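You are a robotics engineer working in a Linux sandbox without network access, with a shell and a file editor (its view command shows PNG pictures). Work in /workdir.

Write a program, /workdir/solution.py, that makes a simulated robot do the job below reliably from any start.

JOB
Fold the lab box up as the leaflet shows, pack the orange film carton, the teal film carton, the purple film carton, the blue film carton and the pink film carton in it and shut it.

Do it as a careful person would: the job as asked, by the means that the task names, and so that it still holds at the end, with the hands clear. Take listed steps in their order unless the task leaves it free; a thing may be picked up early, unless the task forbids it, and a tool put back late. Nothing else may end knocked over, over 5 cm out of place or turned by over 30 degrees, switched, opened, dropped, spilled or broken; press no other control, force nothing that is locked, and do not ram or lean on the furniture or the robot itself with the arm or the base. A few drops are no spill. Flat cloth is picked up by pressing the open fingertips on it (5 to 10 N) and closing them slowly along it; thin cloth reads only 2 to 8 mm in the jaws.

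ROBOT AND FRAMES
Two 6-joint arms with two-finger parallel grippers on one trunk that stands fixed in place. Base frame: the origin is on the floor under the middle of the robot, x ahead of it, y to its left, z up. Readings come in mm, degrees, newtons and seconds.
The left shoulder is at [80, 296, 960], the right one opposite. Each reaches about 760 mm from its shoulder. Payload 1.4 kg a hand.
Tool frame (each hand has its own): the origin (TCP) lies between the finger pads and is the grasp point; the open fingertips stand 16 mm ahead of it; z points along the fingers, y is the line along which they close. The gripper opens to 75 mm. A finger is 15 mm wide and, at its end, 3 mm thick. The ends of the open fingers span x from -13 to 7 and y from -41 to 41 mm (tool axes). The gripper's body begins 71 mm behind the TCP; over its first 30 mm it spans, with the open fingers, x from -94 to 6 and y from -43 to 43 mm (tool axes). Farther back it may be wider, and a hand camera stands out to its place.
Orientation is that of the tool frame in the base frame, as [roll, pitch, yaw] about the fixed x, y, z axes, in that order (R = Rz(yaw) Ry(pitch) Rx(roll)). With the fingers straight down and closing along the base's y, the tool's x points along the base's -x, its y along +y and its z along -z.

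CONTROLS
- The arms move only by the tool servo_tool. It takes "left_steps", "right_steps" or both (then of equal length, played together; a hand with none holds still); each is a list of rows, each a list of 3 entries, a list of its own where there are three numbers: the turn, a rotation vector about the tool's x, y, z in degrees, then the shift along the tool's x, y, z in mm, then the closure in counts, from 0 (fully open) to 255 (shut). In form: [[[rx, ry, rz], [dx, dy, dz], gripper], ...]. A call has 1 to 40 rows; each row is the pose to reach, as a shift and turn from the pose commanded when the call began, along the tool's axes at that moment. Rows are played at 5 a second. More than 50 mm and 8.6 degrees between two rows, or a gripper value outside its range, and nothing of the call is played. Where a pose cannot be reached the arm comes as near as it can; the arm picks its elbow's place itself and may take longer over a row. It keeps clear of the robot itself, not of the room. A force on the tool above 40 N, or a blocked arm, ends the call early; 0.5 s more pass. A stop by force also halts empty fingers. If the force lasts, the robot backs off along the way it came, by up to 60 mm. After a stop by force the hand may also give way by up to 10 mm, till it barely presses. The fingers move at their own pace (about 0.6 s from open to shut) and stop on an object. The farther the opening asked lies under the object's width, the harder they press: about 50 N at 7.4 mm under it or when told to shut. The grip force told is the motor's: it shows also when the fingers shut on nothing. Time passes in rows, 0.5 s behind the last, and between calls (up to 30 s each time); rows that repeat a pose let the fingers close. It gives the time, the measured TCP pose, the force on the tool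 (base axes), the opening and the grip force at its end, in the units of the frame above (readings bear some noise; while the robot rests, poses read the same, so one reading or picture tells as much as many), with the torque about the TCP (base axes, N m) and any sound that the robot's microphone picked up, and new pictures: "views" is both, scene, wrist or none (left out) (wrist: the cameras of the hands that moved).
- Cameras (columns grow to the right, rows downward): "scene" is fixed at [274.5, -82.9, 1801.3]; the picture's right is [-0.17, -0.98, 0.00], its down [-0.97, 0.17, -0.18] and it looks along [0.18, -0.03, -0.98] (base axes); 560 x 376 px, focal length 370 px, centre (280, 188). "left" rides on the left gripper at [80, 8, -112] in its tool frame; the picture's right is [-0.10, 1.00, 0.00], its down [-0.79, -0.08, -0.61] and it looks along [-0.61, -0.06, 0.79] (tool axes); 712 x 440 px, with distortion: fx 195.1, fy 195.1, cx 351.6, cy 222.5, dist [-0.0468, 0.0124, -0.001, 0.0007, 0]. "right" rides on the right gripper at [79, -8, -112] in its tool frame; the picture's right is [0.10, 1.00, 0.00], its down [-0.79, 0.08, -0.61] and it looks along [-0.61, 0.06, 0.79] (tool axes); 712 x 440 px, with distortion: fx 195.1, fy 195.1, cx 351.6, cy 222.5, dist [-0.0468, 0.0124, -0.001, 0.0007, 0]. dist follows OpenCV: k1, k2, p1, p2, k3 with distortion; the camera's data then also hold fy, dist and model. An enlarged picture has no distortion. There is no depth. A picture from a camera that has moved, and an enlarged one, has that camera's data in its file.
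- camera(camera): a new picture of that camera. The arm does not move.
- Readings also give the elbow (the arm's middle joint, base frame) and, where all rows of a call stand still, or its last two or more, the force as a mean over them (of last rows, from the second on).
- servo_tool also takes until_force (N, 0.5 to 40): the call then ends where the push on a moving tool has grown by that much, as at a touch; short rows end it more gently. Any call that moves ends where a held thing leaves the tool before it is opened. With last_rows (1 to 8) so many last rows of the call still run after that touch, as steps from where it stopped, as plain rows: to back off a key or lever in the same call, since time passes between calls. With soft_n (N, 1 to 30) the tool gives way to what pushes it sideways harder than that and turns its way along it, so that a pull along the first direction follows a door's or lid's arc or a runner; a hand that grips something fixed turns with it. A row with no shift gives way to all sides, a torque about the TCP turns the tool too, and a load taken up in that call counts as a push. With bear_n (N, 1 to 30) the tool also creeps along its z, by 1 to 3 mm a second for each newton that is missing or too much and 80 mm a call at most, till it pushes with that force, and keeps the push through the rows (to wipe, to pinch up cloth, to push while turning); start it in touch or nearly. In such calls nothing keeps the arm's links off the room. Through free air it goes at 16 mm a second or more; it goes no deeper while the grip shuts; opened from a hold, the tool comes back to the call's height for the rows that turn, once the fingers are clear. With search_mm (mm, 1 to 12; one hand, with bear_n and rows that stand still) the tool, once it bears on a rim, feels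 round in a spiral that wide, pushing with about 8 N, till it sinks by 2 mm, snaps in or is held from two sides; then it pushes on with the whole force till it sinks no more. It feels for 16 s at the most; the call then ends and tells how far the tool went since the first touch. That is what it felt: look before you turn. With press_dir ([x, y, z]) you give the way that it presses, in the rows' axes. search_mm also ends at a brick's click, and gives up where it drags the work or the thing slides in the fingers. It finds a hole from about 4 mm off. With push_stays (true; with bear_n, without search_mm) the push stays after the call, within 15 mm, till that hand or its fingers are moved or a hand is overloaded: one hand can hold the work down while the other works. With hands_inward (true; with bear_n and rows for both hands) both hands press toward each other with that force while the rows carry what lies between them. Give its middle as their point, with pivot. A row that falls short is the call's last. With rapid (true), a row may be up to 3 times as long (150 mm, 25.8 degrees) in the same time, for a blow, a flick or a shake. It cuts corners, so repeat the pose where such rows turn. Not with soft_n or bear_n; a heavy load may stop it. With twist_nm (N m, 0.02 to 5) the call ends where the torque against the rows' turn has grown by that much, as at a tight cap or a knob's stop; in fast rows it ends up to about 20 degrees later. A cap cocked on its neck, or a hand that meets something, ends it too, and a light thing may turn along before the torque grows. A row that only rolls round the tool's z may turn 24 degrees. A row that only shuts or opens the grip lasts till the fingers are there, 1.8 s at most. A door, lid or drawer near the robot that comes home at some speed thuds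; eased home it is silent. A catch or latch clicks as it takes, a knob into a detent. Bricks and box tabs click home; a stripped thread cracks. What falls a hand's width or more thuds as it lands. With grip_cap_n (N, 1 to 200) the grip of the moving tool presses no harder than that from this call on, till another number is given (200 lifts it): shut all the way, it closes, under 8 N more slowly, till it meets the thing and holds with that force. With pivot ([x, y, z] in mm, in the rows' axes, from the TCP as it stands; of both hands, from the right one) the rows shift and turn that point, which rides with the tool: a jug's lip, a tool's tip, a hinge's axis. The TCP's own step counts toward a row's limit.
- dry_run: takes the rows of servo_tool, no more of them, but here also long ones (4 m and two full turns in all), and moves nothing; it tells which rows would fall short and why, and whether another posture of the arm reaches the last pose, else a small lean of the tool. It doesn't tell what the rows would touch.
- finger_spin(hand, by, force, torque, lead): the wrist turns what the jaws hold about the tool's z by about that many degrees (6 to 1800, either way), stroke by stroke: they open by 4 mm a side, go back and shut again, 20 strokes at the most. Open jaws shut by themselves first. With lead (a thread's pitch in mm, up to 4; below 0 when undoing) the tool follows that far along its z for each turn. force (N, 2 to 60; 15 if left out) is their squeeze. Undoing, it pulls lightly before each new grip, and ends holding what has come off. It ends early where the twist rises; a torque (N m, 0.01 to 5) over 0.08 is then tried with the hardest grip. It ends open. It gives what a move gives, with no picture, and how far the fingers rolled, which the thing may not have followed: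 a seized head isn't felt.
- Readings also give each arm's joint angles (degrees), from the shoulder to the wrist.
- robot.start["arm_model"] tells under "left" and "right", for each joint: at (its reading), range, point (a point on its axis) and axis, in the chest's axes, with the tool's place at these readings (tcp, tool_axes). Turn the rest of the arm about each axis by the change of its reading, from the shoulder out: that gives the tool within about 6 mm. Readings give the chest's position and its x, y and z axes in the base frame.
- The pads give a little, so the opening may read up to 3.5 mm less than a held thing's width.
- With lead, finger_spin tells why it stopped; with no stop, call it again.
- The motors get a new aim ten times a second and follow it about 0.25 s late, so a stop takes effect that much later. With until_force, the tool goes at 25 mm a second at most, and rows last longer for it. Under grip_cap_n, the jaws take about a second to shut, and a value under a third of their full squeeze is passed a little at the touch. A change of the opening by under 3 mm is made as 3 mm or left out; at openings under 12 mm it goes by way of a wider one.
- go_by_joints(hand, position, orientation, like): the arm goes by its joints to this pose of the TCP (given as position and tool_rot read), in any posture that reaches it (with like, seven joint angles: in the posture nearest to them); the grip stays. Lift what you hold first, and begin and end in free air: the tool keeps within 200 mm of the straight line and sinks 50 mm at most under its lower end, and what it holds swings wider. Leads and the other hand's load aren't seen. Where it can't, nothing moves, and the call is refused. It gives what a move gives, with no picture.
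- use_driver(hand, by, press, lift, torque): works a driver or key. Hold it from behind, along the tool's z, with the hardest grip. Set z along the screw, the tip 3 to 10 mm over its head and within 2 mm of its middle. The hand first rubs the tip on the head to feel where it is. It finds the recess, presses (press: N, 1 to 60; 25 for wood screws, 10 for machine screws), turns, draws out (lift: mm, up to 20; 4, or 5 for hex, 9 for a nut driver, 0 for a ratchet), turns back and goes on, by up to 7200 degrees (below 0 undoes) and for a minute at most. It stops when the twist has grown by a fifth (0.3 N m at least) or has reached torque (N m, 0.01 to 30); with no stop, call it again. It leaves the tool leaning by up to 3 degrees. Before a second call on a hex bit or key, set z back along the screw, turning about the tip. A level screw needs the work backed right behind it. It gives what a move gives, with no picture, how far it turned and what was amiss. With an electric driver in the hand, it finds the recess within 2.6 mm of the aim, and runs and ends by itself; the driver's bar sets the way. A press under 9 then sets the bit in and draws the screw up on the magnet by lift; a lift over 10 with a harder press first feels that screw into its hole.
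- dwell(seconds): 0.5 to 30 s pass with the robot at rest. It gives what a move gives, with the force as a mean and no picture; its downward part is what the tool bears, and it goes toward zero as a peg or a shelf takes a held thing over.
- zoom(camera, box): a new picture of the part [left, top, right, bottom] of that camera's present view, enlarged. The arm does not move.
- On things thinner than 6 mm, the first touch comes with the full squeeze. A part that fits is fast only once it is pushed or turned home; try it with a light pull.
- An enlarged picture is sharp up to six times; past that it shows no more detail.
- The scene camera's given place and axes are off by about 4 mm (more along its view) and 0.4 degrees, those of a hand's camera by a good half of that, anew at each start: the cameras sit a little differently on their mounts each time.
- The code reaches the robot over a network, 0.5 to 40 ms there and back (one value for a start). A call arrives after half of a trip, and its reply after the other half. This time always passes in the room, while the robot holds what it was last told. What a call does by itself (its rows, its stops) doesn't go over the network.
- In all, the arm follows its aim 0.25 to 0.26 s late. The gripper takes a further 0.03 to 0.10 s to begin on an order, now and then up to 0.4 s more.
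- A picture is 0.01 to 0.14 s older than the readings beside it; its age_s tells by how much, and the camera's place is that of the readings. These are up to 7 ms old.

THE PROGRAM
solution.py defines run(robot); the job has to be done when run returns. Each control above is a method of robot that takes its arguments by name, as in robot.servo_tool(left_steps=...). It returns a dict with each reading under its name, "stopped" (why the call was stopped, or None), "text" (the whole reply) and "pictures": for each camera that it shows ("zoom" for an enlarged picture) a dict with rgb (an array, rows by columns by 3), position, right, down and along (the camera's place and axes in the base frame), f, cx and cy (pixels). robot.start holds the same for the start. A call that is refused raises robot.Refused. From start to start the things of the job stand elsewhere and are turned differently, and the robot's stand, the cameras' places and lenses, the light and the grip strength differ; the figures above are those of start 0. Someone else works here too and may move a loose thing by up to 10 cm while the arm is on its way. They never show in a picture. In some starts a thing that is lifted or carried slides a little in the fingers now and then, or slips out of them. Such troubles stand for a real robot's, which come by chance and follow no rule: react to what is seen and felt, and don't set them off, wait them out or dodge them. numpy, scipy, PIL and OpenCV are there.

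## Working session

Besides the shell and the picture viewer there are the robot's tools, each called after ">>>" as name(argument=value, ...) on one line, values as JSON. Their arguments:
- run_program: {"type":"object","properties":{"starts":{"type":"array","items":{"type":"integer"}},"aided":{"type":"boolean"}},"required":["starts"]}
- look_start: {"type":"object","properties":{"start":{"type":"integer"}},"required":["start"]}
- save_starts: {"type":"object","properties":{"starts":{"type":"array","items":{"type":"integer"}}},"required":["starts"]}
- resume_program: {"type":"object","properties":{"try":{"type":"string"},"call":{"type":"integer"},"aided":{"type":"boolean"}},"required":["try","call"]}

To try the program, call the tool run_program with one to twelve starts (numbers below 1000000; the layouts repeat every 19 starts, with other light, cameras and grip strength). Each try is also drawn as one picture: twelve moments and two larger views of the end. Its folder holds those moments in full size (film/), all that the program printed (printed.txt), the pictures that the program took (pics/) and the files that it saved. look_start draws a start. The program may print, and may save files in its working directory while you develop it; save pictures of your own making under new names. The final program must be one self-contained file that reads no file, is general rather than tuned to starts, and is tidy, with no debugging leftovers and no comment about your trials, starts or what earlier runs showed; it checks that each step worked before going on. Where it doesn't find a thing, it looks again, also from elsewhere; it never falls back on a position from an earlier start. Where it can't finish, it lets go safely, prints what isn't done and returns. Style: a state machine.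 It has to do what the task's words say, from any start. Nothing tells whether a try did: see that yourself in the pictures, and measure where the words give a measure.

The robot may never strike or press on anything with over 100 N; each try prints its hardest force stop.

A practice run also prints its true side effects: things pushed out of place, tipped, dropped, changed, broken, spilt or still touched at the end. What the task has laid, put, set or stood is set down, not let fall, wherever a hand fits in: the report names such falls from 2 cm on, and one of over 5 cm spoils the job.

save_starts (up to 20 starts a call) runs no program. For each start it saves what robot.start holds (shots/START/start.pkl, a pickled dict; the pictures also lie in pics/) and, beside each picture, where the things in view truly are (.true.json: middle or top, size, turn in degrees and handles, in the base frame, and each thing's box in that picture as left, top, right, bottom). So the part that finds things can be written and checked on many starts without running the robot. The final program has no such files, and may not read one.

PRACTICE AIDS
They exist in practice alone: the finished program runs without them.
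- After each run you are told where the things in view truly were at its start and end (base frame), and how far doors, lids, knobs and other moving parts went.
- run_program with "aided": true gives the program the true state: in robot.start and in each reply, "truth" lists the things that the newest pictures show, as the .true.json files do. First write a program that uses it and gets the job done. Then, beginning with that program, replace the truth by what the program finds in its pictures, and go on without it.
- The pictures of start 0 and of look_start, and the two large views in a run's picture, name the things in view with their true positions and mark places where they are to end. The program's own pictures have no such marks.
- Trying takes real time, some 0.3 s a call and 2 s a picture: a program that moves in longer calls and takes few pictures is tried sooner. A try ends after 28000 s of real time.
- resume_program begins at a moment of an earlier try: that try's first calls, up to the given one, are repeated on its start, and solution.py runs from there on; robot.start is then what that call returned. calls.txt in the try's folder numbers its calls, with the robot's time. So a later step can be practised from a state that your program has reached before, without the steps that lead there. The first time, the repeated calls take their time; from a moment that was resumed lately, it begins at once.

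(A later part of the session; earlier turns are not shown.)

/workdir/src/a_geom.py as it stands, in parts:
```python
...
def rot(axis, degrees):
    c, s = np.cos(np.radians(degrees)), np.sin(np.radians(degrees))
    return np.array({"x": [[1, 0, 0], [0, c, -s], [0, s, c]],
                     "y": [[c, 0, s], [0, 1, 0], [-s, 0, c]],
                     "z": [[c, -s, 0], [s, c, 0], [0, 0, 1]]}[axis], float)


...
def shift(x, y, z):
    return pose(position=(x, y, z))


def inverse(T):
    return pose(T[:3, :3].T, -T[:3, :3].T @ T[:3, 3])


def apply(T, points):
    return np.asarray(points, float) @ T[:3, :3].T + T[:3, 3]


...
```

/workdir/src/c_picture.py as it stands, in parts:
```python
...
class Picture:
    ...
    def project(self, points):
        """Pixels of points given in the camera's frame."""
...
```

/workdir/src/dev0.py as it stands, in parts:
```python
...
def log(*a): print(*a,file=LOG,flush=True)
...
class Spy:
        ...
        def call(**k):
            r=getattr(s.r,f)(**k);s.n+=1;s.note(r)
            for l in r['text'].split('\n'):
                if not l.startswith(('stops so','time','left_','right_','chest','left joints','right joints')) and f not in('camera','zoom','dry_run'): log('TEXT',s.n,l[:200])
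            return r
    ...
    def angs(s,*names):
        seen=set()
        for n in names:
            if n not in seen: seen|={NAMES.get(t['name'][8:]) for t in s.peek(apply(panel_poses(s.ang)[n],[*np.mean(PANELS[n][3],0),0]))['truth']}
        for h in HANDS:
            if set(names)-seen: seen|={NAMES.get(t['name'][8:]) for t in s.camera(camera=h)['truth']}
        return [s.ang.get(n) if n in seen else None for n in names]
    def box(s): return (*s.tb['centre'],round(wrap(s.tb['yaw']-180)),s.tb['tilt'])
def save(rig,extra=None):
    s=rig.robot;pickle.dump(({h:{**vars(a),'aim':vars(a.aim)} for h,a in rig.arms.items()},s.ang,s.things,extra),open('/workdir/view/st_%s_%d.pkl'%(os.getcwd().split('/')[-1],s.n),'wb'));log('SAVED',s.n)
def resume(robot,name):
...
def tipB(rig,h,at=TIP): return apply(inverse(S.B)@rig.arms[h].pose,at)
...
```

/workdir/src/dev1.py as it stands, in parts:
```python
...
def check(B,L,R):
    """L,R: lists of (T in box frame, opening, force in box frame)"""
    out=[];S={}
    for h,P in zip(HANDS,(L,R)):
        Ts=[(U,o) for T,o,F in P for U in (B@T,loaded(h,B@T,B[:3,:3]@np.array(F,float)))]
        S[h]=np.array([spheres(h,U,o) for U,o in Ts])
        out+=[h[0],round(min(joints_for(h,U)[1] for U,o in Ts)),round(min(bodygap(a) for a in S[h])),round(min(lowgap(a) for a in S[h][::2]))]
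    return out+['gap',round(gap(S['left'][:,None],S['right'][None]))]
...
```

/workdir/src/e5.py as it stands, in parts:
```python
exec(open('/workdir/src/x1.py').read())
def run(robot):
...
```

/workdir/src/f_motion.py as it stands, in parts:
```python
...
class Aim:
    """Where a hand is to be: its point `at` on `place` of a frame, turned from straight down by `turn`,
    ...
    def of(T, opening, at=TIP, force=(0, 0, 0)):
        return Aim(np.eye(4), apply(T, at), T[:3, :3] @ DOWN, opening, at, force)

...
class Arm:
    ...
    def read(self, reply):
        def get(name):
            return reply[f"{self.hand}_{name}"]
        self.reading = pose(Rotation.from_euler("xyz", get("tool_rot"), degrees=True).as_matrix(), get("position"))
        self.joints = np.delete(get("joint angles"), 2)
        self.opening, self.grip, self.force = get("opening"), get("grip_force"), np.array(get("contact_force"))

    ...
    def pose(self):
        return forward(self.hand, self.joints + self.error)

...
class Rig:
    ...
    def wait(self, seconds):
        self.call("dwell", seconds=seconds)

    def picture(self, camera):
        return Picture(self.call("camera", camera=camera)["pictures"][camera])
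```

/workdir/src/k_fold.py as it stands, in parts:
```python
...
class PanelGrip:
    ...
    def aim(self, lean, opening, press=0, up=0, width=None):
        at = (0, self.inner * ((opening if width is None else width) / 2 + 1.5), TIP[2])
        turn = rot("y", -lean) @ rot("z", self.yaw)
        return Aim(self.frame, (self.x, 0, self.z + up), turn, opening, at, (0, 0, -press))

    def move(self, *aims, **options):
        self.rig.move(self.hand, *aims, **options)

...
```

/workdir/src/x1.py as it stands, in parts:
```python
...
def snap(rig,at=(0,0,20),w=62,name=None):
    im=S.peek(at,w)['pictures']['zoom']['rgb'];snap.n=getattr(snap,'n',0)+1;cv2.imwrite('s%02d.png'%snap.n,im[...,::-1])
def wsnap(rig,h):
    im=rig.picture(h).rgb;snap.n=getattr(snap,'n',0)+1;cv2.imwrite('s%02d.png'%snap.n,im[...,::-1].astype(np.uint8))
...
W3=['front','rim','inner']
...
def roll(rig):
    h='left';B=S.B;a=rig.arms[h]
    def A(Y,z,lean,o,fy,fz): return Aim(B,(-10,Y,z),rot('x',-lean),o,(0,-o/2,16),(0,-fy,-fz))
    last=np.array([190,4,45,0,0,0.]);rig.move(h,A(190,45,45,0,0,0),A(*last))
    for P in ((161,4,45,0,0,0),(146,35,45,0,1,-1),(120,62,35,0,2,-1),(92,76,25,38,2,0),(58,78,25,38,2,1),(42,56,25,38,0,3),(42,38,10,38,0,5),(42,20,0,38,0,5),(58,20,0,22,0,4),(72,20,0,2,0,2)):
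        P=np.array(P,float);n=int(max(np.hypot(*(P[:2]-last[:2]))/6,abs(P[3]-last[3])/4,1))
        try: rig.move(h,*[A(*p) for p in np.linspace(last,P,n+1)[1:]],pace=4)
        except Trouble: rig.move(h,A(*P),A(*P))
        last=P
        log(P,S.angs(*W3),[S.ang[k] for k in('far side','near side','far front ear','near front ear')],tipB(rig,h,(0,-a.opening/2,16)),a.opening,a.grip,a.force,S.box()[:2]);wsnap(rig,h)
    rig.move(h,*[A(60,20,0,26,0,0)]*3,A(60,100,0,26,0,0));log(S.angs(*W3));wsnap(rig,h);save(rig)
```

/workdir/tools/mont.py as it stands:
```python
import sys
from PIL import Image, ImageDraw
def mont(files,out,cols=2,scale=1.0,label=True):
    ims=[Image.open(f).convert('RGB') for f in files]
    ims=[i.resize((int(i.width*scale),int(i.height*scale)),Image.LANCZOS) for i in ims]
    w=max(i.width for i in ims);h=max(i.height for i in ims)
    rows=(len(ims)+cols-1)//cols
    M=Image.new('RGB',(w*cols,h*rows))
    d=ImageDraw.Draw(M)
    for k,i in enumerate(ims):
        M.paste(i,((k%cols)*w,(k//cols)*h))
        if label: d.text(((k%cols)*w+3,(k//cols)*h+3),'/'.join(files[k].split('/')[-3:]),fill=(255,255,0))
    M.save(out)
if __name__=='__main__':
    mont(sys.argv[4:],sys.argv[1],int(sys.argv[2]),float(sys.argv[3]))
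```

View /workdir/view/m47.png

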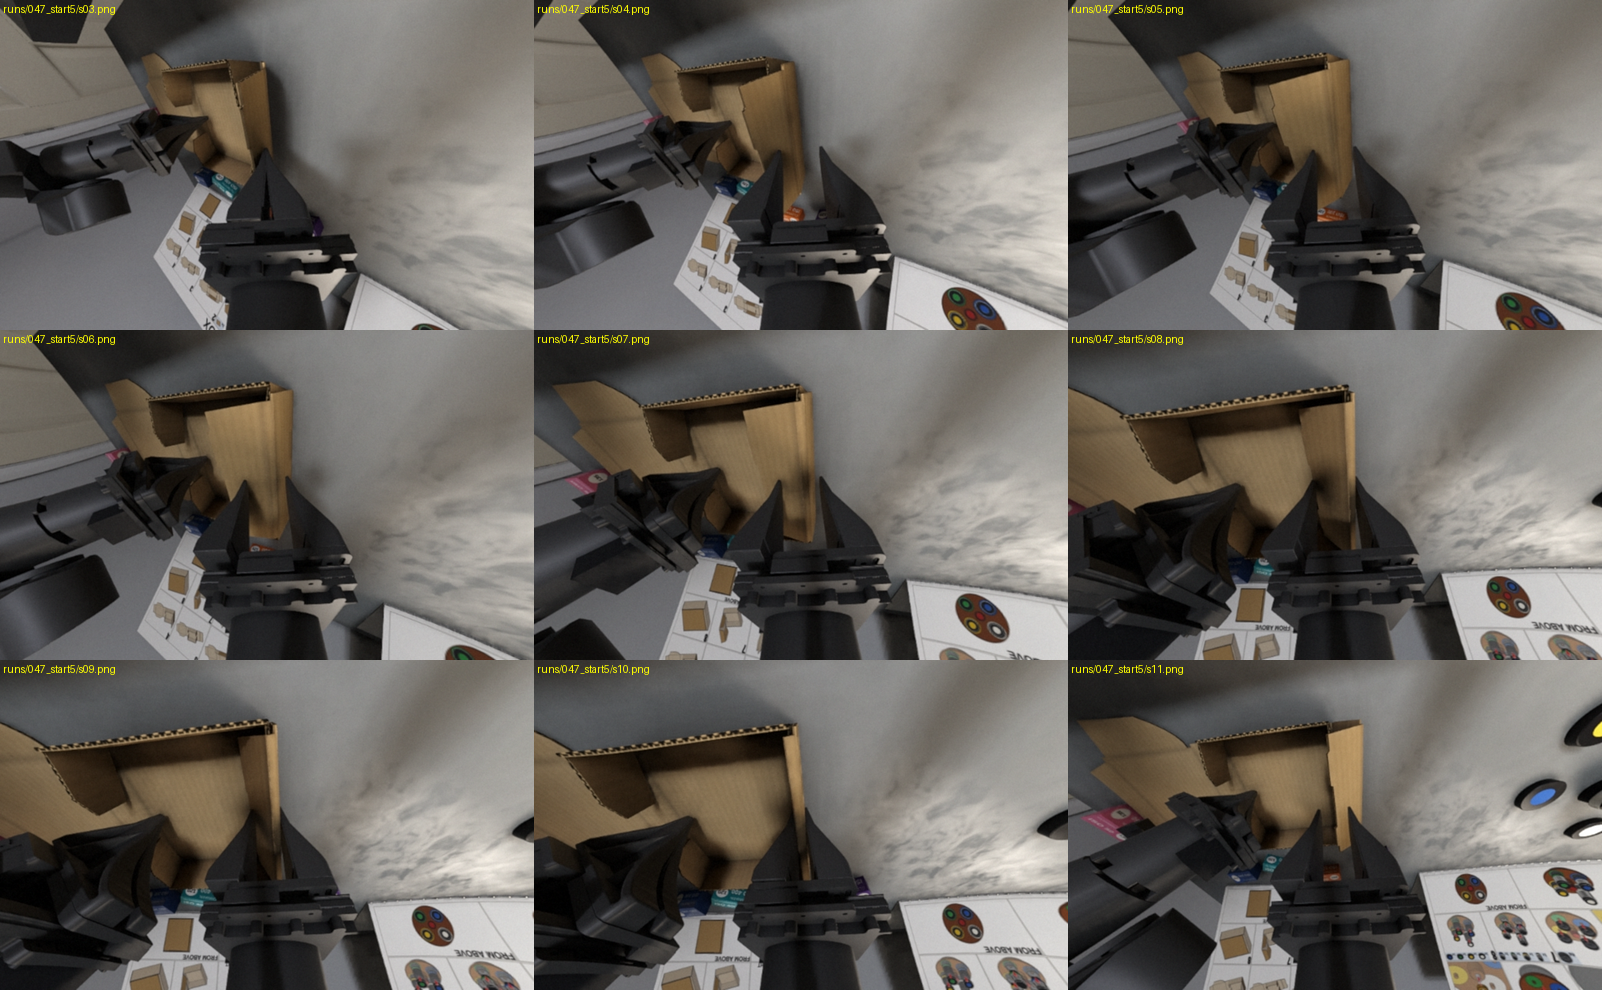

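```bash
cd /workdir && cat > src/e6.py <<'E'
exec(open('/workdir/src/x1.py').read())
E4=('far side','near side','far front ear','near front ear')
def run(robot):
    rig=resume(robot,'047_start5_268')
    h='left';B=S.B;a=rig.arms[h]
    def rep(t): log(t,S.angs(*W3),S.angs(*E4),tipB(rig,h,(0,-a.opening/2,16)),a.opening,a.grip,a.force,S.box()[:2])
    def A(Y,z,lean,o,fy,fz): return Aim(B,(-35,Y,z),rot('x',-lean),o,(0,-o/2,16),(0,-fy,-fz))
    last=np.array([190,4,45,0,0,0.]);rig.move(h,A(190,45,45,0,0,0),A(*last))
    for P in ((161,4,45,0,0,0),(146,35,45,0,1,-1),(120,55,35,0,2,-1),(85,66,25,38,3,0),(62,66,25,38,5,3),(58,50,25,38,3,20),(45,45,20,38,0,5),(42,35,10,38,0,5),(42,20,0,38,0,5),(58,20,0,22,0,4),(72,20,0,2,0,2),(68,20,0,10,0,15)):
        P=np.array(P,float);n=int(max(np.hypot(*(P[:2]-last[:2]))/6,abs(P[3]-last[3])/4,1))
        try: rig.move(h,*[A(*p) for p in np.linspace(last,P,n+1)[1:]],pace=4)
        except Trouble: rig.move(h,A(*P),A(*P))
        last=P;rep(P)
    save(rig)
    r=rig.arms['right'];rig.move('right',Aim.of(r.aim.pose,0),Aim.of(shift(0,0,70)@r.aim.pose,0))
    R=lambda z,f=0:Aim(B,(55,80,z),rot('x',45),0,force=(0,0,-f))
    rig.move('right',R(80),R(56))
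    for f in (5,15,25,32):
        rig.move('right',R(48,f),R(48,f),pace=4);rep(f);log(tipB(rig,'right'),r.force)
    wsnap(rig,'right');wsnap(rig,'left')
    rig.move(h,*[A(60,20,0,26,0,0)]*3);rep('open');rig.move('right',R(80));rep('up');save(rig)
E
./mk e6
```

```text
(no output)
```

>>> resume_program(try="047_start5", call=268, aided=true)

```text
start 5: the program ran to its end; ended at 620 s after 70 calls; force stops 0; side effects: lab box front is still touched; lab box inner is still touched; picture: runs/048_start5/film.png
truly, at the start (base frame, mm): lab box middle [328.0, 95.0, 741.0], turned 176.0 degrees; orange film carton middle [562.0, 38.0, 754.0], turned 94.0 degrees; lab box inside top [328.0, 93.0, 743.0], turned 176.0 degrees; teal film carton middle [519.0, -58.0, 754.0], turned 64.0 degrees; purple film carton middle [525.0, 155.0, 754.0], turned 114.0 degrees; blue film carton middle [514.0, -151.0, 758.0], turned -91.0 degrees; pink film carton middle [354.0, -290.0, 758.0], turned -5.0 degrees; lab box front wall middle [336.0, 196.0, 741.0], turned to -0.0 degrees (shut 90.0, open 0.0); lab box wall top middle [338.0, 223.0, 741.0], turned to -0.0 degrees (shut 90.0, open 0.0); lab box inner wall middle [340.0, 250.0, 741.0], turned to 0.0 degrees (shut 90.0, open 0.0); lab box left front ear middle [441.0, 190.0, 741.0], turned to -0.0 degrees (shut 90.0, open 0.0); lab box left side middle [434.0, 87.0, 741.0], turned to -0.0 degrees (shut 90.0, open 0.0); lab box right front ear middle [230.0, 205.0, 741.0], turned to -0.0 degrees (shut 90.0, open 0.0); lab box right side middle [223.0, 103.0, 741.0], turned to -0.0 degrees (shut 90.0, open 0.0); lab box lid flap middle [307.0, -191.0, 741.0], turned to 0.0 degrees (shut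 90.0, open 0.0); lab box lid middle [314.0, -101.0, 741.0], turned to 0.0 degrees (shut 90.0, open 0.0)
truly, at the end (base frame, mm): lab box middle [345.0, 22.0, 741.0], turned 178.0 degrees; orange film carton middle [562.0, 38.0, 754.0], turned 94.0 degrees; lab box inside top [345.0, 20.0, 743.0], turned 178.0 degrees; teal film carton middle [519.0, -58.0, 754.0], turned 64.0 degrees; purple film carton middle [525.0, 155.0, 754.0], turned 114.0 degrees; blue film carton middle [523.0, -149.0, 758.0], turned -84.0 degrees; pink film carton middle [358.0, -312.0, 758.0], turned 3.0 degrees; lab box right front ear middle [296.0, 97.0, 766.0], turned to 89.6 degrees (shut 90.0, open 0.0); lab box inner wall middle [348.0, 91.0, 768.0], turned to 108.6 degrees (shut 90.0, open 0.0); lab box front wall middle [349.0, 98.0, 766.0], turned to 89.8 degrees (shut 90.0, open 0.0); lab box wall top middle [348.0, 95.0, 791.0], turned to 69.6 degrees (shut 90.0, open 0.0); lab box left front ear middle [401.0, 93.0, 766.0], turned to 89.6 degrees (shut 90.0, open 0.0); lab box right side middle [264.0, 25.0, 766.0], turned to 89.3 degrees (shut 90.0, open 0.0); lab box left side middle [427.0, 18.0, 766.0], turned to 88.4 degrees (shut 90.0, open 0.0); lab box left back ear middle [397.0, -56.0, 766.0], turned to 85.5 degrees (shut 90.0, open 0.0); lab box right back ear middle [286.0, -56.0, 766.0], turned to 73.6 degrees (shut 90.0, open 0.0)
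truly, parts that move: lab box front wall turns from 90 (shut) to 0 (open) degrees: -0 at the start, -0.1 to 92.4 on the way, 89.8 at the end; lab box wall top turns from 90 (shut) to 0 (open) degrees: -0 at the start, -0 to 98 on the way, 69.6 at the end; lab box inner wall turns from 90 (shut) to 0 (open) degrees: 0 at the start, -0.5 to 108.6 on the way, 108.6 at the end; lab box left front ear turns from 90 (shut) to 0 (open) degrees: -0 at the start, -13.9 to 143.8 on the way, 89.6 at the end; lab box left side turns from 90 (shut) to 0 (open) degrees: -0 at the start, -0 to 141.2 on the way, 88.4 at the end; lab box right front ear turns from 90 (shut) to 0 (open) degrees: -0 at the start, -26.3 to 131.4 on the way, 89.6 at the end; lab box right side turns from 90 (shut) to 0 (open) degrees: -0 at the start, -0 to 145.5 on the way, 89.3 at the end; lab box lid flap turns from 90 (shut) to 0 (open) degrees: 0 at the start, 0 to 0 on the way, 0 at the end
```

```bash
cd /workdir && ./lg
```

```text
== runs/048_start5
[161.   4.  45.   0.   0.   0.] [-0.0, 0.1, 6.4] [84.6, 87.2, None, 77.6] [-37.3 177.9   0.4] 0.0 36.9 [ 1.1 11.8  1. ] (345.0, 20.0)
[146.  35.  45.   0.   1.  -1.] [11.5, 14.5, 20.9] [84.6, 87.2, None, 77.6] [-36.4 155.8  32.8] 0.0 37.8 [ 3.6  5.7 -1.1] (345.0, 17.0)
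[120.  55.  35.   0.   2.  -1.] [46.8, 10.0, 15.2] [84.6, 82.9, None, 80.4] [-35.1 120.3  56.9] 0.0 37.3 [ 0.1  2.9 -2.7] (345.0, 17.0)
[85. 66. 25. 38.  3.  0.] [83.8, 8.4, 13.7] [None, 80.8, 88.6, 88.3] [-33.9  79.3  71.7] 37.7 0.0 [ 0.   1.7 -1.1] (345.0, 17.0)
[62. 66. 25. 38.  5.  3.] [92.4, 17.4, 20.4] [None, 80.6, 113.2, 104.2] [-35.   62.5  67.6] 37.7 0.1 [-3.   6.7  4.5] (345.0, 17.0)
[58. 50. 25. 38.  3. 20.] [88.8, 98.0, 39.6] [None, 90.2, 90.7, 90.5] [-35.2  59.   34.8] 38.5 3.5 [ 0.1 -3.2  9.8] (345.0, 17.0)
[45. 45. 20. 38.  0.  5.] [86.3, 89.3, 34.6] [None, 89.6, 89.4, 89.4] [-35.5  50.2  37.6] 38.1 0.7 [-1.6  1.4  2.1] (345.0, 17.0)
[42. 35. 10. 38.  0.  5.] [86.1, 87.8, 38.2] [None, 89.6, 89.4, 89.4] [-35.4  43.5  32.3] 38.1 0.4 [-3.3  2.1  3.4] (345.0, 17.0)
[42. 20.  0. 38.  0.  5.] [88.1, 95.5, 44.0] [None, 89.8, 89.6, 89.6] [-35.   40.3  17. ] 38.1 1.3 [-2.5  1.3  3.5] (345.0, 17.0)
TEXT 321 stopped in row 4 (left hand): the held thing left the tool; the commanded pose is now the measured one
[58. 20.  0. 22.  0.  4.] [88.3, 82.8, 77.7] [None, 89.8, 89.5, 89.5] [-34.2  56.6  17.2] 21.8 1.3 [-0.8 -0.8 -1. ] (345.0, 18.0)
[72. 20.  0.  2.  0.  2.] [89.9, 72.7, 107.5] [None, 89.3, 89.6, 89.6] [-31.9  69.9  18.3] 8.5 38.8 [ 3.4 -4.2 -0.1] (345.0, 18.0)
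[68. 20.  0. 10.  0. 15.] [89.8, 69.6, 108.5] [None, 89.3, 89.6, 89.6] [-29.8  68.5  13.7] 10.4 4.4 [-1.3 -0.9  3.8] (345.0, 22.0)
SAVED 336
TIGHT 338 {'gap': -35}
TEXT 338 right hand out of reach, approached as far as the arm can: row 6 (row 6: the arm would meet the other arm; short by 14.0 mm and 9.0 degrees)
CRASH Trouble('a pose was out of reach') [('run', 638), ('move', 393), ('move_together', 412), ('play', 620), ('play', 430)]
```

```bash
cd /workdir && cat tools/env.py; cat > /tmp/t.py <<'E'
exec(open('/workdir/tools/env.py').read())
B=pose(rot('z',-2),(345,22,740));I=np.eye(4)
print(np.c_[_J,_X][_J==0])
for lx,lp in ((-35,0),(-55,0),(-55,-10)):
  L=[(Aim(I,(lx,68,15),rot('y',lp),10,(0,-5,16)).pose,10,(0,0,0))]
  for yaw in (-90,-45,0,45,90):
    print(lx,lp,yaw,[(lean,check(B,L,[(Aim(I,(60,76,50),rot('x',lean)@rot('z',yaw),0).pose,0,(0,0,-25))])[5:]) for lean in (35,45,55,65)])
E
python3 /tmp/t.py | sed "s/'gap', //g"
```

```text
import os,glob;os.chdir('/tmp')
for f in sorted(glob.glob('/workdir/src/[a-z]_*.py'))+['/workdir/src/dev0.py','/workdir/src/dev1.py']: exec(open(f).read())
os.chdir('/workdir')
[[   0.    87.6    7.3 -121.9   14.6]
 [   0.   -44.     0.  -110.    27. ]
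 [   0.   -51.7  -10.  -146.1   18.4]
 [   0.   -90.8    8.5 -105.7    4.9]
 [   0.    34.1   -1.1 -121.5    5.9]
 [   0.   -86.   -39.4  -88.1    7.2]
 [   0.   -89.3   32.7  -76.     5.3]
 [   0.   -42.8  -38.3  -56.9    7. ]
 [   0.   -44.6   32.5  -90.     5.4]
 [   0.    -0.7  -39.   -76.3    6.7]
 [   0.    -3.3   52.7  -75.9    6.3]
 [   0.    -6.1   -6.2  -80.1    2.3]]
-35 0 -90 [(35, [-16, 133, 69, -20]), (45, [-18, 137, 47, -27]), (55, [-23, 124, 24, -16]), (65, [-30, 109, 3, 5])]
-35 0 -45 [(35, [30, 122, 71, -11]), (45, [28, 121, 49, 2]), (55, [24, 123, 27, 6]), (65, [17, 129, 5, 9])]
-35 0 0 [(35, [52, 102, 89, 1]), (45, [53, 95, 71, -2]), (55, [45, 94, 53, -4]), (65, [38, 99, 35, 5])]
-35 0 45 [(35, [49, 128, 99, -26]), (45, [55, 117, 84, -11]), (55, [47, 113, 60, -10]), (65, [40, 121, 33, -4])]
-35 0 90 [(35, [52, 147, 98, -39]), (45, [57, 139, 71, -28]), (55, [49, 136, 43, -29]), (65, [42, 123, 14, -6])]
-55 0 -90 [(35, [-16, 133, 69, -18]), (45, [-18, 137, 47, -33]), (55, [-23, 124, 24, -23]), (65, [-30, 109, 3, 0])]
-55 0 -45 [(35, [30, 122, 71, -18]), (45, [28, 121, 49, 6]), (55, [24, 123, 27, 18]), (65, [17, 129, 5, 22])]
-55 0 0 [(35, [52, 102, 89, 11]), (45, [53, 95, 71, 10]), (55, [45, 94, 53, 8]), (65, [38, 99, 35, 15])]
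-55 0 45 [(35, [49, 128, 99, -15]), (45, [55, 117, 84, 0]), (55, [47, 113, 60, 5]), (65, [40, 121, 33, 13])]
-55 0 90 [(35, [52, 147, 98, -38]), (45, [57, 139, 71, -28]), (55, [49, 136, 43, -14]), (65, [42, 123, 14, -6])]
-55 -10 -90 [(35, [-16, 133, 69, 3]), (45, [-18, 137, 47, -3]), (55, [-23, 124, 24, -2]), (65, [-30, 109, 3, 16])]
-55 -10 -45 [(35, [30, 122, 71, -17]), (45, [28, 121, 49, -14]), (55, [24, 123, 27, 6]), (65, [17, 129, 5, 30])]
-55 -10 0 [(35, [52, 102, 89, 19]), (45, [53, 95, 71, 21]), (55, [45, 94, 53, 22]), (65, [38, 99, 35, 27])]
-55 -10 45 [(35, [49, 128, 99, -3]), (45, [55, 117, 84, 8]), (55, [47, 113, 60, 14]), (65, [40, 121, 33, 27])]
-55 -10 90 [(35, [52, 147, 98, -25]), (45, [57, 139, 71, 0]), (55, [49, 136, 43, -7]), (65, [42, 123, 14, 1])]
```

```bash
cd /workdir && cat > src/e6.py <<'E'
exec(open('/workdir/src/x1.py').read())
E4=('far side','near side','far front ear','near front ear')
def run(robot):
    rig=resume(robot,'047_start5_268')
    h='left';B=S.B;a=rig.arms[h]
    def rep(t): log(t,S.angs(*W3),S.angs(*E4),tipB(rig,h,(0,-a.opening/2,16)),a.opening,a.grip,a.force,S.box()[:2])
    def A(Y,z,lean,o,fy,fz): return Aim(B,(-20,Y,z),rot('x',-lean),o,(0,-o/2,16),(0,-fy,-fz))
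    last=np.array([190,4,45,0,0,0.]);rig.move(h,A(190,45,45,0,0,0),A(*last))
    for P in ((161,4,45,0,0,0),(146,35,45,0,1,-1),(120,55,45,0,2,-1),(88,66,45,28,3,0),(66,64,45,28,4,3),(59,46,45,28,4,20)):
        P=np.array(P,float);n=int(max(np.hypot(*(P[:2]-last[:2]))/6,abs(P[3]-last[3])/4,1))
        try: rig.move(h,*[A(*p) for p in np.linspace(last,P,n+1)[1:]],pace=4)
        except Trouble: rig.move(h,A(*P),A(*P))
        last=P
        if P[0]<100: rep(P)
    save(rig)
    r=rig.arms['right'];rig.move('right',Aim.of(r.aim.pose,0),Aim.of(shift(0,0,70)@r.aim.pose,0))
    R=lambda Y,z,f=0:Aim(B,(15,Y,z),rot('x',40),0,force=(0,f,0))
    rig.move('right',R(15,70))
    for P in ((30,45,0),(45,22,3),(58,14,6),(65,12,10),(65,12,16)):
        rig.move('right',R(*P),R(*P),pace=4);rep(P);log('   ',tipB(rig,'right'),r.force)
    wsnap(rig,'right');wsnap(rig,'left');save(rig)
    rig.move('right',R(45,15),R(20,70));rep('R off');rig.move(h,A(59,46,45,28,0,0),A(62,65,45,28,0,0),A(80,110,45,28,0,0));rep('up');save(rig)
E
./mk e6
```

```text
(no output)
```

>>> resume_program(try="047_start5", call=268, aided=true)

```text
start 5: the program ran to its end; ended at 623 s after 41 calls; force stops 0; side effects: lab box inner is still touched; picture: runs/049_start5/film.png
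truly, at the start (base frame, mm): lab box middle [328.0, 95.0, 741.0], turned 176.0 degrees; orange film carton middle [562.0, 38.0, 754.0], turned 94.0 degrees; lab box inside top [328.0, 93.0, 743.0], turned 176.0 degrees; teal film carton middle [519.0, -58.0, 754.0], turned 64.0 degrees; purple film carton middle [525.0, 155.0, 754.0], turned 114.0 degrees; blue film carton middle [514.0, -151.0, 758.0], turned -91.0 degrees; pink film carton middle [354.0, -290.0, 758.0], turned -5.0 degrees; lab box front wall middle [336.0, 196.0, 741.0], turned to -0.0 degrees (shut 90.0, open 0.0); lab box wall top middle [338.0, 223.0, 741.0], turned to -0.0 degrees (shut 90.0, open 0.0); lab box inner wall middle [340.0, 250.0, 741.0], turned to 0.0 degrees (shut 90.0, open 0.0); lab box left front ear middle [441.0, 190.0, 741.0], turned to -0.0 degrees (shut 90.0, open 0.0); lab box left side middle [434.0, 87.0, 741.0], turned to -0.0 degrees (shut 90.0, open 0.0); lab box right front ear middle [230.0, 205.0, 741.0], turned to -0.0 degrees (shut 90.0, open 0.0); lab box right side middle [223.0, 103.0, 741.0], turned to -0.0 degrees (shut 90.0, open 0.0); lab box lid flap middle [307.0, -191.0, 741.0], turned to 0.0 degrees (shut 90.0, open 0.0); lab box lid middle [314.0, -101.0, 741.0], turned to 0.0 degrees (shut 90.0, open 0.0)
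truly, at the end (base frame, mm): lab box middle [343.0, 16.0, 742.0], turned 174.0 degrees; orange film carton middle [562.0, 38.0, 754.0], turned 94.0 degrees; lab box inside top [343.0, 14.0, 743.0], turned 174.0 degrees; teal film carton middle [519.0, -58.0, 754.0], turned 64.0 degrees; purple film carton middle [525.0, 155.0, 754.0], turned 114.0 degrees; blue film carton middle [523.0, -149.0, 758.0], turned -84.0 degrees; pink film carton middle [356.0, -316.0, 758.0], turned 0.0 degrees; lab box inner wall middle [347.0, 54.0, 800.0], turned to 10.9 degrees (shut 90.0, open 0.0); lab box wall top middle [349.0, 79.0, 790.0], turned to 48.2 degrees (shut 90.0, open 0.0); lab box front wall middle [350.0, 87.0, 765.0], turned to 101.9 degrees (shut 90.0, open 0.0); lab box left front ear middle [422.0, 61.0, 772.0], turned to 136.0 degrees (shut 90.0, open 0.0); lab box left side middle [435.0, 7.0, 763.0], turned to 63.4 degrees (shut 90.0, open 0.0); lab box right front ear middle [276.0, 76.0, 772.0], turned to 135.4 degrees (shut 90.0, open 0.0); lab box left back ear middle [403.0, -66.0, 775.0], turned to 85.4 degrees (shut 90.0, open 0.0); lab box right side middle [252.0, 25.0, 763.0], turned to 65.5 degrees (shut 90.0, open 0.0); lab box right back ear middle [267.0, -58.0, 774.0], turned to 73.5 degrees (shut 90.0, open 0.0)
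truly, parts that move: lab box front wall turns from 90 (shut) to 0 (open) degrees: -0 at the start, -0 to 110.9 on the way, 101.9 at the end; lab box wall top turns from 90 (shut) to 0 (open) degrees: -0 at the start, -0 to 79.8 on the way, 48.2 at the end; lab box inner wall turns from 90 (shut) to 0 (open) degrees: 0 at the start, 0 to 20.5 on the way, 10.9 at the end; lab box left front ear turns from 90 (shut) to 0 (open) degrees: -0 at the start, -0 to 163.2 on the way, 136 at the end; lab box left side turns from 90 (shut) to 0 (open) degrees: -0 at the start, -0 to 84.6 on the way, 63.4 at the end; lab box right front ear turns from 90 (shut) to 0 (open) degrees: -0 at the start, -0 to 163.2 on the way, 135.4 at the end; lab box right side turns from 90 (shut) to 0 (open) degrees: -0 at the start, -0 to 87.2 on the way, 65.5 at the end; lab box lid flap turns from 90 (shut) to 0 (open) degrees: 0 at the start, 0 to 0 on the way, 0 at the end
```

```bash
cd /workdir && ./lg
```

```text
== runs/049_start5
[88. 66. 45. 28.  3.  0.] [76.8, 8.0, 12.9] [84.1, 80.9, 87.5, 86.7] [-22.3  88.6  64.7] 28.1 0.0 [ 3.9  2.9 -2.1] (345.0, 19.0)
[66. 64. 45. 28.  4.  3.] [92.1, 10.3, 12.2] [83.6, 80.7, 108.2, 102.0] [-23.9  71.6  58.6] 28.1 0.0 [0.2 6.6 2.8] (345.0, 19.0)
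[59. 46. 45. 28.  4. 20.] [104.0, 55.5, 10.1] [70.6, 70.8, 148.0, 149.7] [-23.7  55.7  47. ] 29.6 7.0 [ 0.7  2.2 21.5] (345.0, 19.0)
SAVED 284
(30, 45, 0) [104.4, 55.8, 9.2] [70.2, 70.1, 148.8, 148.8] [-24.1  55.3  46.5] 29.6 7.1 [ 0.   2.8 21.6] (345.0, 19.0)
    [28.3 37.4 54.3] [-3.1 -2.7  4.4]
(45, 22, 3) [104.4, 58.2, 6.1] [70.1, 70.0, 149.0, 149.0] [-23.8  55.2  46.5] 29.6 6.4 [ 1.6  4.2 22. ] (345.0, 19.0)
    [32.  62.8 48.3] [-4.5 -7.3  7.3]
(58, 14, 6) [104.4, 59.2, 5.4] [69.0, 69.8, 149.3, 149.8] [-23.7  55.7  46.3] 29.6 6.7 [ 0.4  3.4 22.8] (345.0, 19.0)
    [24.1 86.8 35.2] [-3.4 -2.   1.8]
TIGHT 296 {'gap': -10}
(65, 12, 10) [106.3, 66.0, 8.4] [67.5, 67.5, 157.1, 157.1] [-23.5  53.9  44.3] 29.6 6.3 [ 0.2 -0.4 18.8] (345.0, 19.0)
    [ 25.1 100.6  40.4] [-2.3 -5.1  2.2]
TIGHT 299 {'gap': -13}
(65, 12, 16) [106.6, 66.3, 8.2] [66.9, 67.0, 157.3, 157.3] [-23.5  53.4  44.3] 29.6 6.3 [ 0.4  1.6 18.6] (345.0, 19.0)
    [ 28.7 102.8  42.1] [-2.  -5.5  0.1]
SAVED 303
TIGHT 304 {'gap': -2}
R off [110.9, 79.8, 9.3] [60.8, 60.9, 163.2, 163.2] [-23.5  52.7  40.2] 29.6 6.3 [ 0.8 -3.4 14.1] (341.0, 14.0)
up [102.0, 48.2, 10.8] [63.4, 65.5, 136.0, 135.4] [-16.8  81.  113. ] 28.1 0.1 [-1.2 -0.7 -1.8] (343.0, 16.0)
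SAVED 309
```

```bash
cd /workdir && cat >> src/x1.py <<'E'
E4=('far side','near side','far front ear','near front ear')
def through(rig,h,A,pts,rep=None,pace=4):
    last=np.array(pts[0],float)
    for P in pts[1:]:
        P=np.array(P,float);n=int(max(np.hypot(*(P[:2]-last[:2]))/6,abs(P[3]-last[3])/4,1))
        try: rig.move(h,*[A(*p) for p in np.linspace(last,P,n+1)[1:]],pace=pace)
        except Trouble: rig.move(h,A(*P),A(*P))
        last=P
        if rep: rep(P)
def rim(rig):
    h='left';B=S.B;a=rig.arms[h]
    def rep(t): log(t,S.angs(*W3),tipB(rig,h,(0,a.opening/2,16)),a.opening,a.grip,a.force,S.box()[:2])
    def A(Y,z,lean,o,fy,fz): return Aim(B,(-10,Y,z),rot('x',-lean),o,(0,o/2,16),(0,-fy,-fz))
    rig.move(h,A(185,45,45,32,0,0),A(185,5,45,32,0,0))
    through(rig,h,A,[(185,5,45,32,0,0),(185,2,45,32,0,1),(165,2,45,32,2,1),(152,3,0,32,2,10),(128,3,0,4,2,10),(126,3,0,0,0,6),(126,4,-25,0,0,5)],rep);rig.wait(8);rep('')
    through(rig,h,A,[(78+48*np.cos(f),3+48*np.sin(f),-25-f*10,0,2*np.sin(f),-2*np.cos(f)) for f in np.radians([0,20,40,60])],rep);rig.wait(5)
    T=a.aim.pose;rig.move(h,*[Aim.of(T,30)]*3,Aim.of(T@shift(0,15,-65),30));rep('free');wsnap(rig,h);save(rig)
def roll2(rig):
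    h='left';B=S.B;a=rig.arms[h]
    def rep(t): log(t,S.angs(*W3),S.angs(*E4),tipB(rig,h,(0,a.opening/2,16)),a.opening,a.grip,a.force,S.box()[:2])
    def A(Y,z,lean,o,fy,fz): return Aim(B,(-10,Y,z),rot('x',-lean),o,(0,o/2,16),(0,-fy,-fz))
    rig.move(h,A(120,110,0,28,0,0),A(170,80,45,28,0,0),A(160,12,45,28,0,0))
    through(rig,h,A,[(160,12,45,28,0,0),(125,12,45,28,1,0),(108,25,45,28,2,-1),(92,38,45,32,2,-1),(80,40,45,40,3,0),(80,35,20,40,2,6),(79,16,0,40,0,5),(79,16,0,20,0,3),(78,16,0,8,0,3),(78,14,0,11.2,0,3)],rep)
    wsnap(rig,h);save(rig)
    rig.move(h,*[A(86,16,0,30,0,0)]*3,A(86,100,0,30,0,0));rep('up');wsnap(rig,h);save(rig)
E
cat > src/e6.py <<'E'
exec(open('/workdir/src/x1.py').read())
def run(robot):
    rig=resume(robot,'047_start5_268')
    rim(rig);roll2(rig)
E
./mk e6
```

```text
(no output)
```

>>> resume_program(try="047_start5", call=268, aided=true)

```text
start 5: the program ran to its end; ended at 626 s after 26 calls; force stops 0; side effects: lab box is still touched; picture: runs/050_start5/film.png
truly, at the start (base frame, mm): lab box middle [328.0, 95.0, 741.0], turned 176.0 degrees; orange film carton middle [562.0, 38.0, 754.0], turned 94.0 degrees; lab box inside top [328.0, 93.0, 743.0], turned 176.0 degrees; teal film carton middle [519.0, -58.0, 754.0], turned 64.0 degrees; purple film carton middle [525.0, 155.0, 754.0], turned 114.0 degrees; blue film carton middle [514.0, -151.0, 758.0], turned -91.0 degrees; pink film carton middle [354.0, -290.0, 758.0], turned -5.0 degrees; lab box front wall middle [336.0, 196.0, 741.0], turned to -0.0 degrees (shut 90.0, open 0.0); lab box wall top middle [338.0, 223.0, 741.0], turned to -0.0 degrees (shut 90.0, open 0.0); lab box inner wall middle [340.0, 250.0, 741.0], turned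 to 0.0 degrees (shut 90.0, open 0.0); lab box left front ear middle [441.0, 190.0, 741.0], turned to -0.0 degrees (shut 90.0, open 0.0); lab box left side middle [434.0, 87.0, 741.0], turned to -0.0 degrees (shut 90.0, open 0.0); lab box right front ear middle [230.0, 205.0, 741.0], turned to -0.0 degrees (shut 90.0, open 0.0); lab box right side middle [223.0, 103.0, 741.0], turned to -0.0 degrees (shut 90.0, open 0.0); lab box lid flap middle [307.0, -191.0, 741.0], turned to 0.0 degrees (shut 90.0, open 0.0); lab box lid middle [314.0, -101.0, 741.0], turned to 0.0 degrees (shut 90.0, open 0.0)
truly, at the end (base frame, mm): lab box middle [345.0, 18.0, 741.0], turned 178.0 degrees; orange film carton middle [562.0, 38.0, 754.0], turned 94.0 degrees; lab box inside top [345.0, 16.0, 743.0], turned 178.0 degrees; teal film carton middle [519.0, -58.0, 754.0], turned 64.0 degrees; purple film carton middle [525.0, 155.0, 754.0], turned 114.0 degrees; blue film carton middle [523.0, -149.0, 758.0], turned -84.0 degrees; lab box back wall middle [342.0, -83.0, 742.0], turned to 0.0 degrees (shut 90.0, open 0.0); lab box right back ear middle [284.0, -61.0, 768.0], turned to 73.7 degrees (shut 90.0, open 0.0); lab box inner wall middle [350.0, 148.0, 785.0], turned to 49.4 degrees (shut 90.0, open 0.0); lab box left back ear middle [400.0, -60.0, 768.0], turned to 85.6 degrees (shut 90.0, open 0.0); lab box wall top middle [350.0, 142.0, 760.0], turned to 14.6 degrees (shut 90.0, open 0.0); lab box front wall middle [349.0, 117.0, 750.0], turned to 19.9 degrees (shut 90.0, open 0.0); lab box right front ear middle [293.0, 99.0, 769.0], turned to 77.6 degrees (shut 90.0, open 0.0); lab box left front ear middle [403.0, 91.0, 768.0], turned to 85.3 degrees (shut 90.0,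 open 0.0); lab box right side middle [261.0, 21.0, 766.0], turned to 83.7 degrees (shut 90.0, open 0.0); lab box left side middle [429.0, 15.0, 766.0], turned to 84.5 degrees (shut 90.0, open 0.0)
truly, parts that move: lab box front wall turns from 90 (shut) to 0 (open) degrees: -0 at the start, -0 to 40.2 on the way, 19.9 at the end; lab box wall top turns from 90 (shut) to 0 (open) degrees: -0 at the start, -0 to 29.7 on the way, 14.6 at the end; lab box inner wall turns from 90 (shut) to 0 (open) degrees: 0 at the start, 0 to 85.4 on the way, 49.4 at the end; lab box left front ear turns from 90 (shut) to 0 (open) degrees: -0 at the start, -0 to 85.4 on the way, 85.3 at the end; lab box left side turns from 90 (shut) to 0 (open) degrees: -0 at the start, -0 to 84.6 on the way, 84.5 at the end; lab box right front ear turns from 90 (shut) to 0 (open) degrees: -0 at the start, -0 to 79.1 on the way, 77.6 at the end; lab box right side turns from 90 (shut) to 0 (open) degrees: -0 at the start, -0 to 87.2 on the way, 83.7 at the end; lab box lid flap turns from 90 (shut) to 0 (open) degrees: 0 at the start, 0 to 0 on the way, 0 at the end
```

```bash
cd /workdir && ./lg
```

```text
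== runs/050_start5
[185.   2.  45.  32.   0.   1.] [-0.0, 0.7, 7.2] [-11.3 186.5   0.5] 31.8 0.1 [-4.8  0.   3. ] (345.0, 20.0)
[165.   2.  45.  32.   2.   1.] [1.5, 2.6, 8.3] [-11.4 166.    1.1] 31.8 0.5 [ 3.2  3.1 -1.6] (345.0, 20.0)
[152.   3.   0.  32.   2.  10.] [-0.0, 15.1, 31.9] [-10.9 160.2   3.3] 32.2 1.0 [-3.   8.  12.4] (345.0, 20.0)
[128.   3.   0.   4.   2.  10.] [-0.0, 11.5, 77.8] [-10.9 130.1   1.6] 5.5 6.3 [-3.3  4.7 10. ] (345.0, 20.0)
[126.   3.   0.   0.   0.   6.] [-0.0, 9.2, 80.9] [-10.3 131.1   2.7] 2.2 52.0 [5.8 0.2 5.3] (345.0, 20.0)
[126.   4. -25.   0.   0.   5.] [-0.0, 29.7, 85.2] [-10.7 129.    5.9] 2.2 51.8 [-3.6  4.4  6. ] (345.0, 20.0)
 [-0.0, 29.7, 85.4] [-10.7 129.    5.7] 2.2 52.1 [-3.   4.6  6.7] (345.0, 20.0)
[123.1  19.4 -28.5   0.    0.7  -1.9] [14.0, 25.9, 78.3] [-11.  127.7  22.8] 2.2 51.8 [-4.7  5.9  0.5] (345.0, 20.0)
TIGHT 289 {'gap': -6}
[114.8  33.9 -32.    0.    1.3  -1.5] [29.2, 23.6, 68.5] [-10.7 120.6  39.3] 2.2 51.3 [-4.3  6.5 -0.1] (345.0, 20.0)
TIGHT 291 {'gap': -26}
TEXT 291 the left forearm leant on something, up to 5 N
[102.   44.6 -35.5   0.    1.7  -1. ] [40.1, 21.5, 62.0] [-11.1 113.6  49.7] 2.2 52.2 [-5.9  9.3  1.4] (345.0, 19.0)
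TEXT 293 the left forearm leant on something, up to 5 N
TIGHT 294 {'gap': -35, 'joint': -3}
TEXT 294 the left forearm leant on something, up to 17 N
TEXT 294 stopped in row 7 (right hand): the arm was blocked (hand on something outside); the commanded pose is now the measured one
CRASH Trouble('stopped in row 7 (right hand): the arm was blocked (hand on something outside); the commanded pose is now the measured one') [('run', 625), ('rim', 83), ('move', 393), ('move_together', 412), ('play', 620), ('play', 430)]
```

```bash
cd /workdir && cat > src/e6.py <<'E'
exec(open('/workdir/src/x1.py').read())
def run(robot):
    rig=resume(robot,'048_start5_336')
    h='left';B=S.B;a=rig.arms[h]
    def rep(t): log(t,S.angs(*W3),S.angs(*E4),tipB(rig,h,(0,-a.opening/2,16)),a.opening,a.grip,a.force,S.box()[:2])
    def A(Y,z,lean,o,fy,fz): return Aim(B,(-32,Y,z),rot('x',-lean),o,(0,-o/2,16),(0,-fy,-fz))
    r=rig.arms['right']
    def zs(P):
        p=rig.picture('right');u=p.project(apply(inverse(r.pose@r.mount)@B,P));im=rig.call('zoom',camera='right',box=[int(u[0]-70),int(u[1]-45),int(u[0]+70),int(u[1]+45)])['pictures']['zoom']['rgb'];snap.n=getattr(snap,'n',0)+1;cv2.imwrite('s%02d.png'%snap.n,im[...,::-1])
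    rig.move('right',Aim.of(r.aim.pose,0),Aim.of(shift(0,0,60)@r.aim.pose,0));zs((30,68,20))
    R=lambda z,f=0,Y=76:Aim(B,(66,Y,z),rot('x',60)@rot('z',-35),0,force=(0,0,-f))
    rig.move('right',R(80,0,-50),R(70),R(58))
    for f in (5,12,20,28):
        rig.move('right',R(50,f),R(50,f),pace=4);rep(f);log(tipB(rig,'right'),r.force)
    wsnap(rig,'right');wsnap(rig,'left')
    rig.move('right',R(70),R(80,0,-50));rep('up')
    rig.move(h,*[A(60,20,0,26,0,0)]*3);rep('open');save(rig)
E
./mk e6
```

```text
(no output)
```

>>> resume_program(try="048_start5", call=336, aided=true)

```text
start 5: the program ran to its end; ended at 624 s after 7 calls; force stops 0; side effects: lab box front is still touched; lab box inner is still touched; picture: runs/051_start5/film.png
truly, at the start (base frame, mm): lab box middle [328.0, 95.0, 741.0], turned 176.0 degrees; orange film carton middle [562.0, 38.0, 754.0], turned 94.0 degrees; lab box inside top [328.0, 93.0, 743.0], turned 176.0 degrees; teal film carton middle [519.0, -58.0, 754.0], turned 64.0 degrees; purple film carton middle [525.0, 155.0, 754.0], turned 114.0 degrees; blue film carton middle [514.0, -151.0, 758.0], turned -91.0 degrees; pink film carton middle [354.0, -290.0, 758.0], turned -5.0 degrees; lab box front wall middle [336.0, 196.0, 741.0], turned to -0.0 degrees (shut 90.0, open 0.0); lab box wall top middle [338.0, 223.0, 741.0], turned to -0.0 degrees (shut 90.0, open 0.0); lab box inner wall middle [340.0, 250.0, 741.0], turned to 0.0 degrees (shut 90.0, open 0.0); lab box left front ear middle [441.0, 190.0, 741.0], turned to -0.0 degrees (shut 90.0, open 0.0); lab box left side middle [434.0, 87.0, 741.0], turned to -0.0 degrees (shut 90.0, open 0.0); lab box right front ear middle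 [230.0, 205.0, 741.0], turned to -0.0 degrees (shut 90.0, open 0.0); lab box right side middle [223.0, 103.0, 741.0], turned to -0.0 degrees (shut 90.0, open 0.0); lab box lid flap middle [307.0, -191.0, 741.0], turned to 0.0 degrees (shut 90.0, open 0.0); lab box lid middle [314.0, -101.0, 741.0], turned to 0.0 degrees (shut 90.0, open 0.0)
truly, at the end (base frame, mm): lab box middle [345.0, 22.0, 741.0], turned 177.0 degrees; orange film carton middle [562.0, 38.0, 754.0], turned 94.0 degrees; lab box inside top [345.0, 20.0, 743.0], turned 177.0 degrees; teal film carton middle [519.0, -58.0, 754.0], turned 64.0 degrees; purple film carton middle [525.0, 155.0, 754.0], turned 114.0 degrees; blue film carton middle [523.0, -149.0, 758.0], turned -84.0 degrees; pink film carton middle [358.0, -312.0, 758.0], turned 3.0 degrees; lab box right front ear middle [296.0, 98.0, 766.0], turned to 89.6 degrees (shut 90.0, open 0.0); lab box inner wall middle [348.0, 91.0, 768.0], turned to 108.7 degrees (shut 90.0, open 0.0); lab box front wall middle [349.0, 98.0, 766.0], turned to 89.8 degrees (shut 90.0, open 0.0); lab box wall top middle [349.0, 95.0, 791.0], turned to 69.6 degrees (shut 90.0, open 0.0); lab box left front ear middle [401.0, 93.0, 766.0], turned to 89.6 degrees (shut 90.0, open 0.0); lab box right side middle [264.0, 25.0, 766.0], turned to 89.3 degrees (shut 90.0, open 0.0); lab box left side middle [427.0, 18.0, 766.0], turned to 88.4 degrees (shut 90.0, open 0.0); lab box left back ear middle [397.0, -56.0, 766.0], turned to 85.5 degrees (shut 90.0, open 0.0); lab box right back ear middle [286.0, -56.0, 766.0], turned to 73.6 degrees (shut 90.0, open 0.0)
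truly, parts that move: lab box front wall turns from 90 (shut) to 0 (open) degrees: -0 at the start, -0 to 92.4 on the way, 89.8 at the end; lab box wall top turns from 90 (shut) to 0 (open) degrees: -0 at the start, -0 to 98 on the way, 69.6 at the end; lab box inner wall turns from 90 (shut) to 0 (open) degrees: 0 at the start, 0 to 108.7 on the way, 108.7 at the end; lab box left front ear turns from 90 (shut) to 0 (open) degrees: -0 at the start, -0 to 113.2 on the way, 89.6 at the end; lab box left side turns from 90 (shut) to 0 (open) degrees: -0 at the start, -0 to 90.2 on the way, 88.4 at the end; lab box right front ear turns from 90 (shut) to 0 (open) degrees: -0 at the start, -0 to 104.2 on the way, 89.6 at the end; lab box right side turns from 90 (shut) to 0 (open) degrees: -0 at the start, -0 to 90.2 on the way, 89.3 at the end; lab box lid flap turns from 90 (shut) to 0 (open) degrees: 0 at the start, 0 to 0 on the way, 0 at the end
```

```bash
cd /workdir && ./lg; python3 tools/mont.py view/m.png 2 0.9 runs/051_start5/s0*.png
```

```text
== runs/051_start5
TIGHT 343 {'gap': -12}
TEXT 343 right hand out of reach, approached as far as the arm can: row 20 (row 20: the arm would meet the other arm; short by 13.0 mm and 0.0 degrees)
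CRASH Trouble('a pose was out of reach') [('run', 633), ('move', 393), ('move_together', 412), ('play', 620), ('play', 430)]
```

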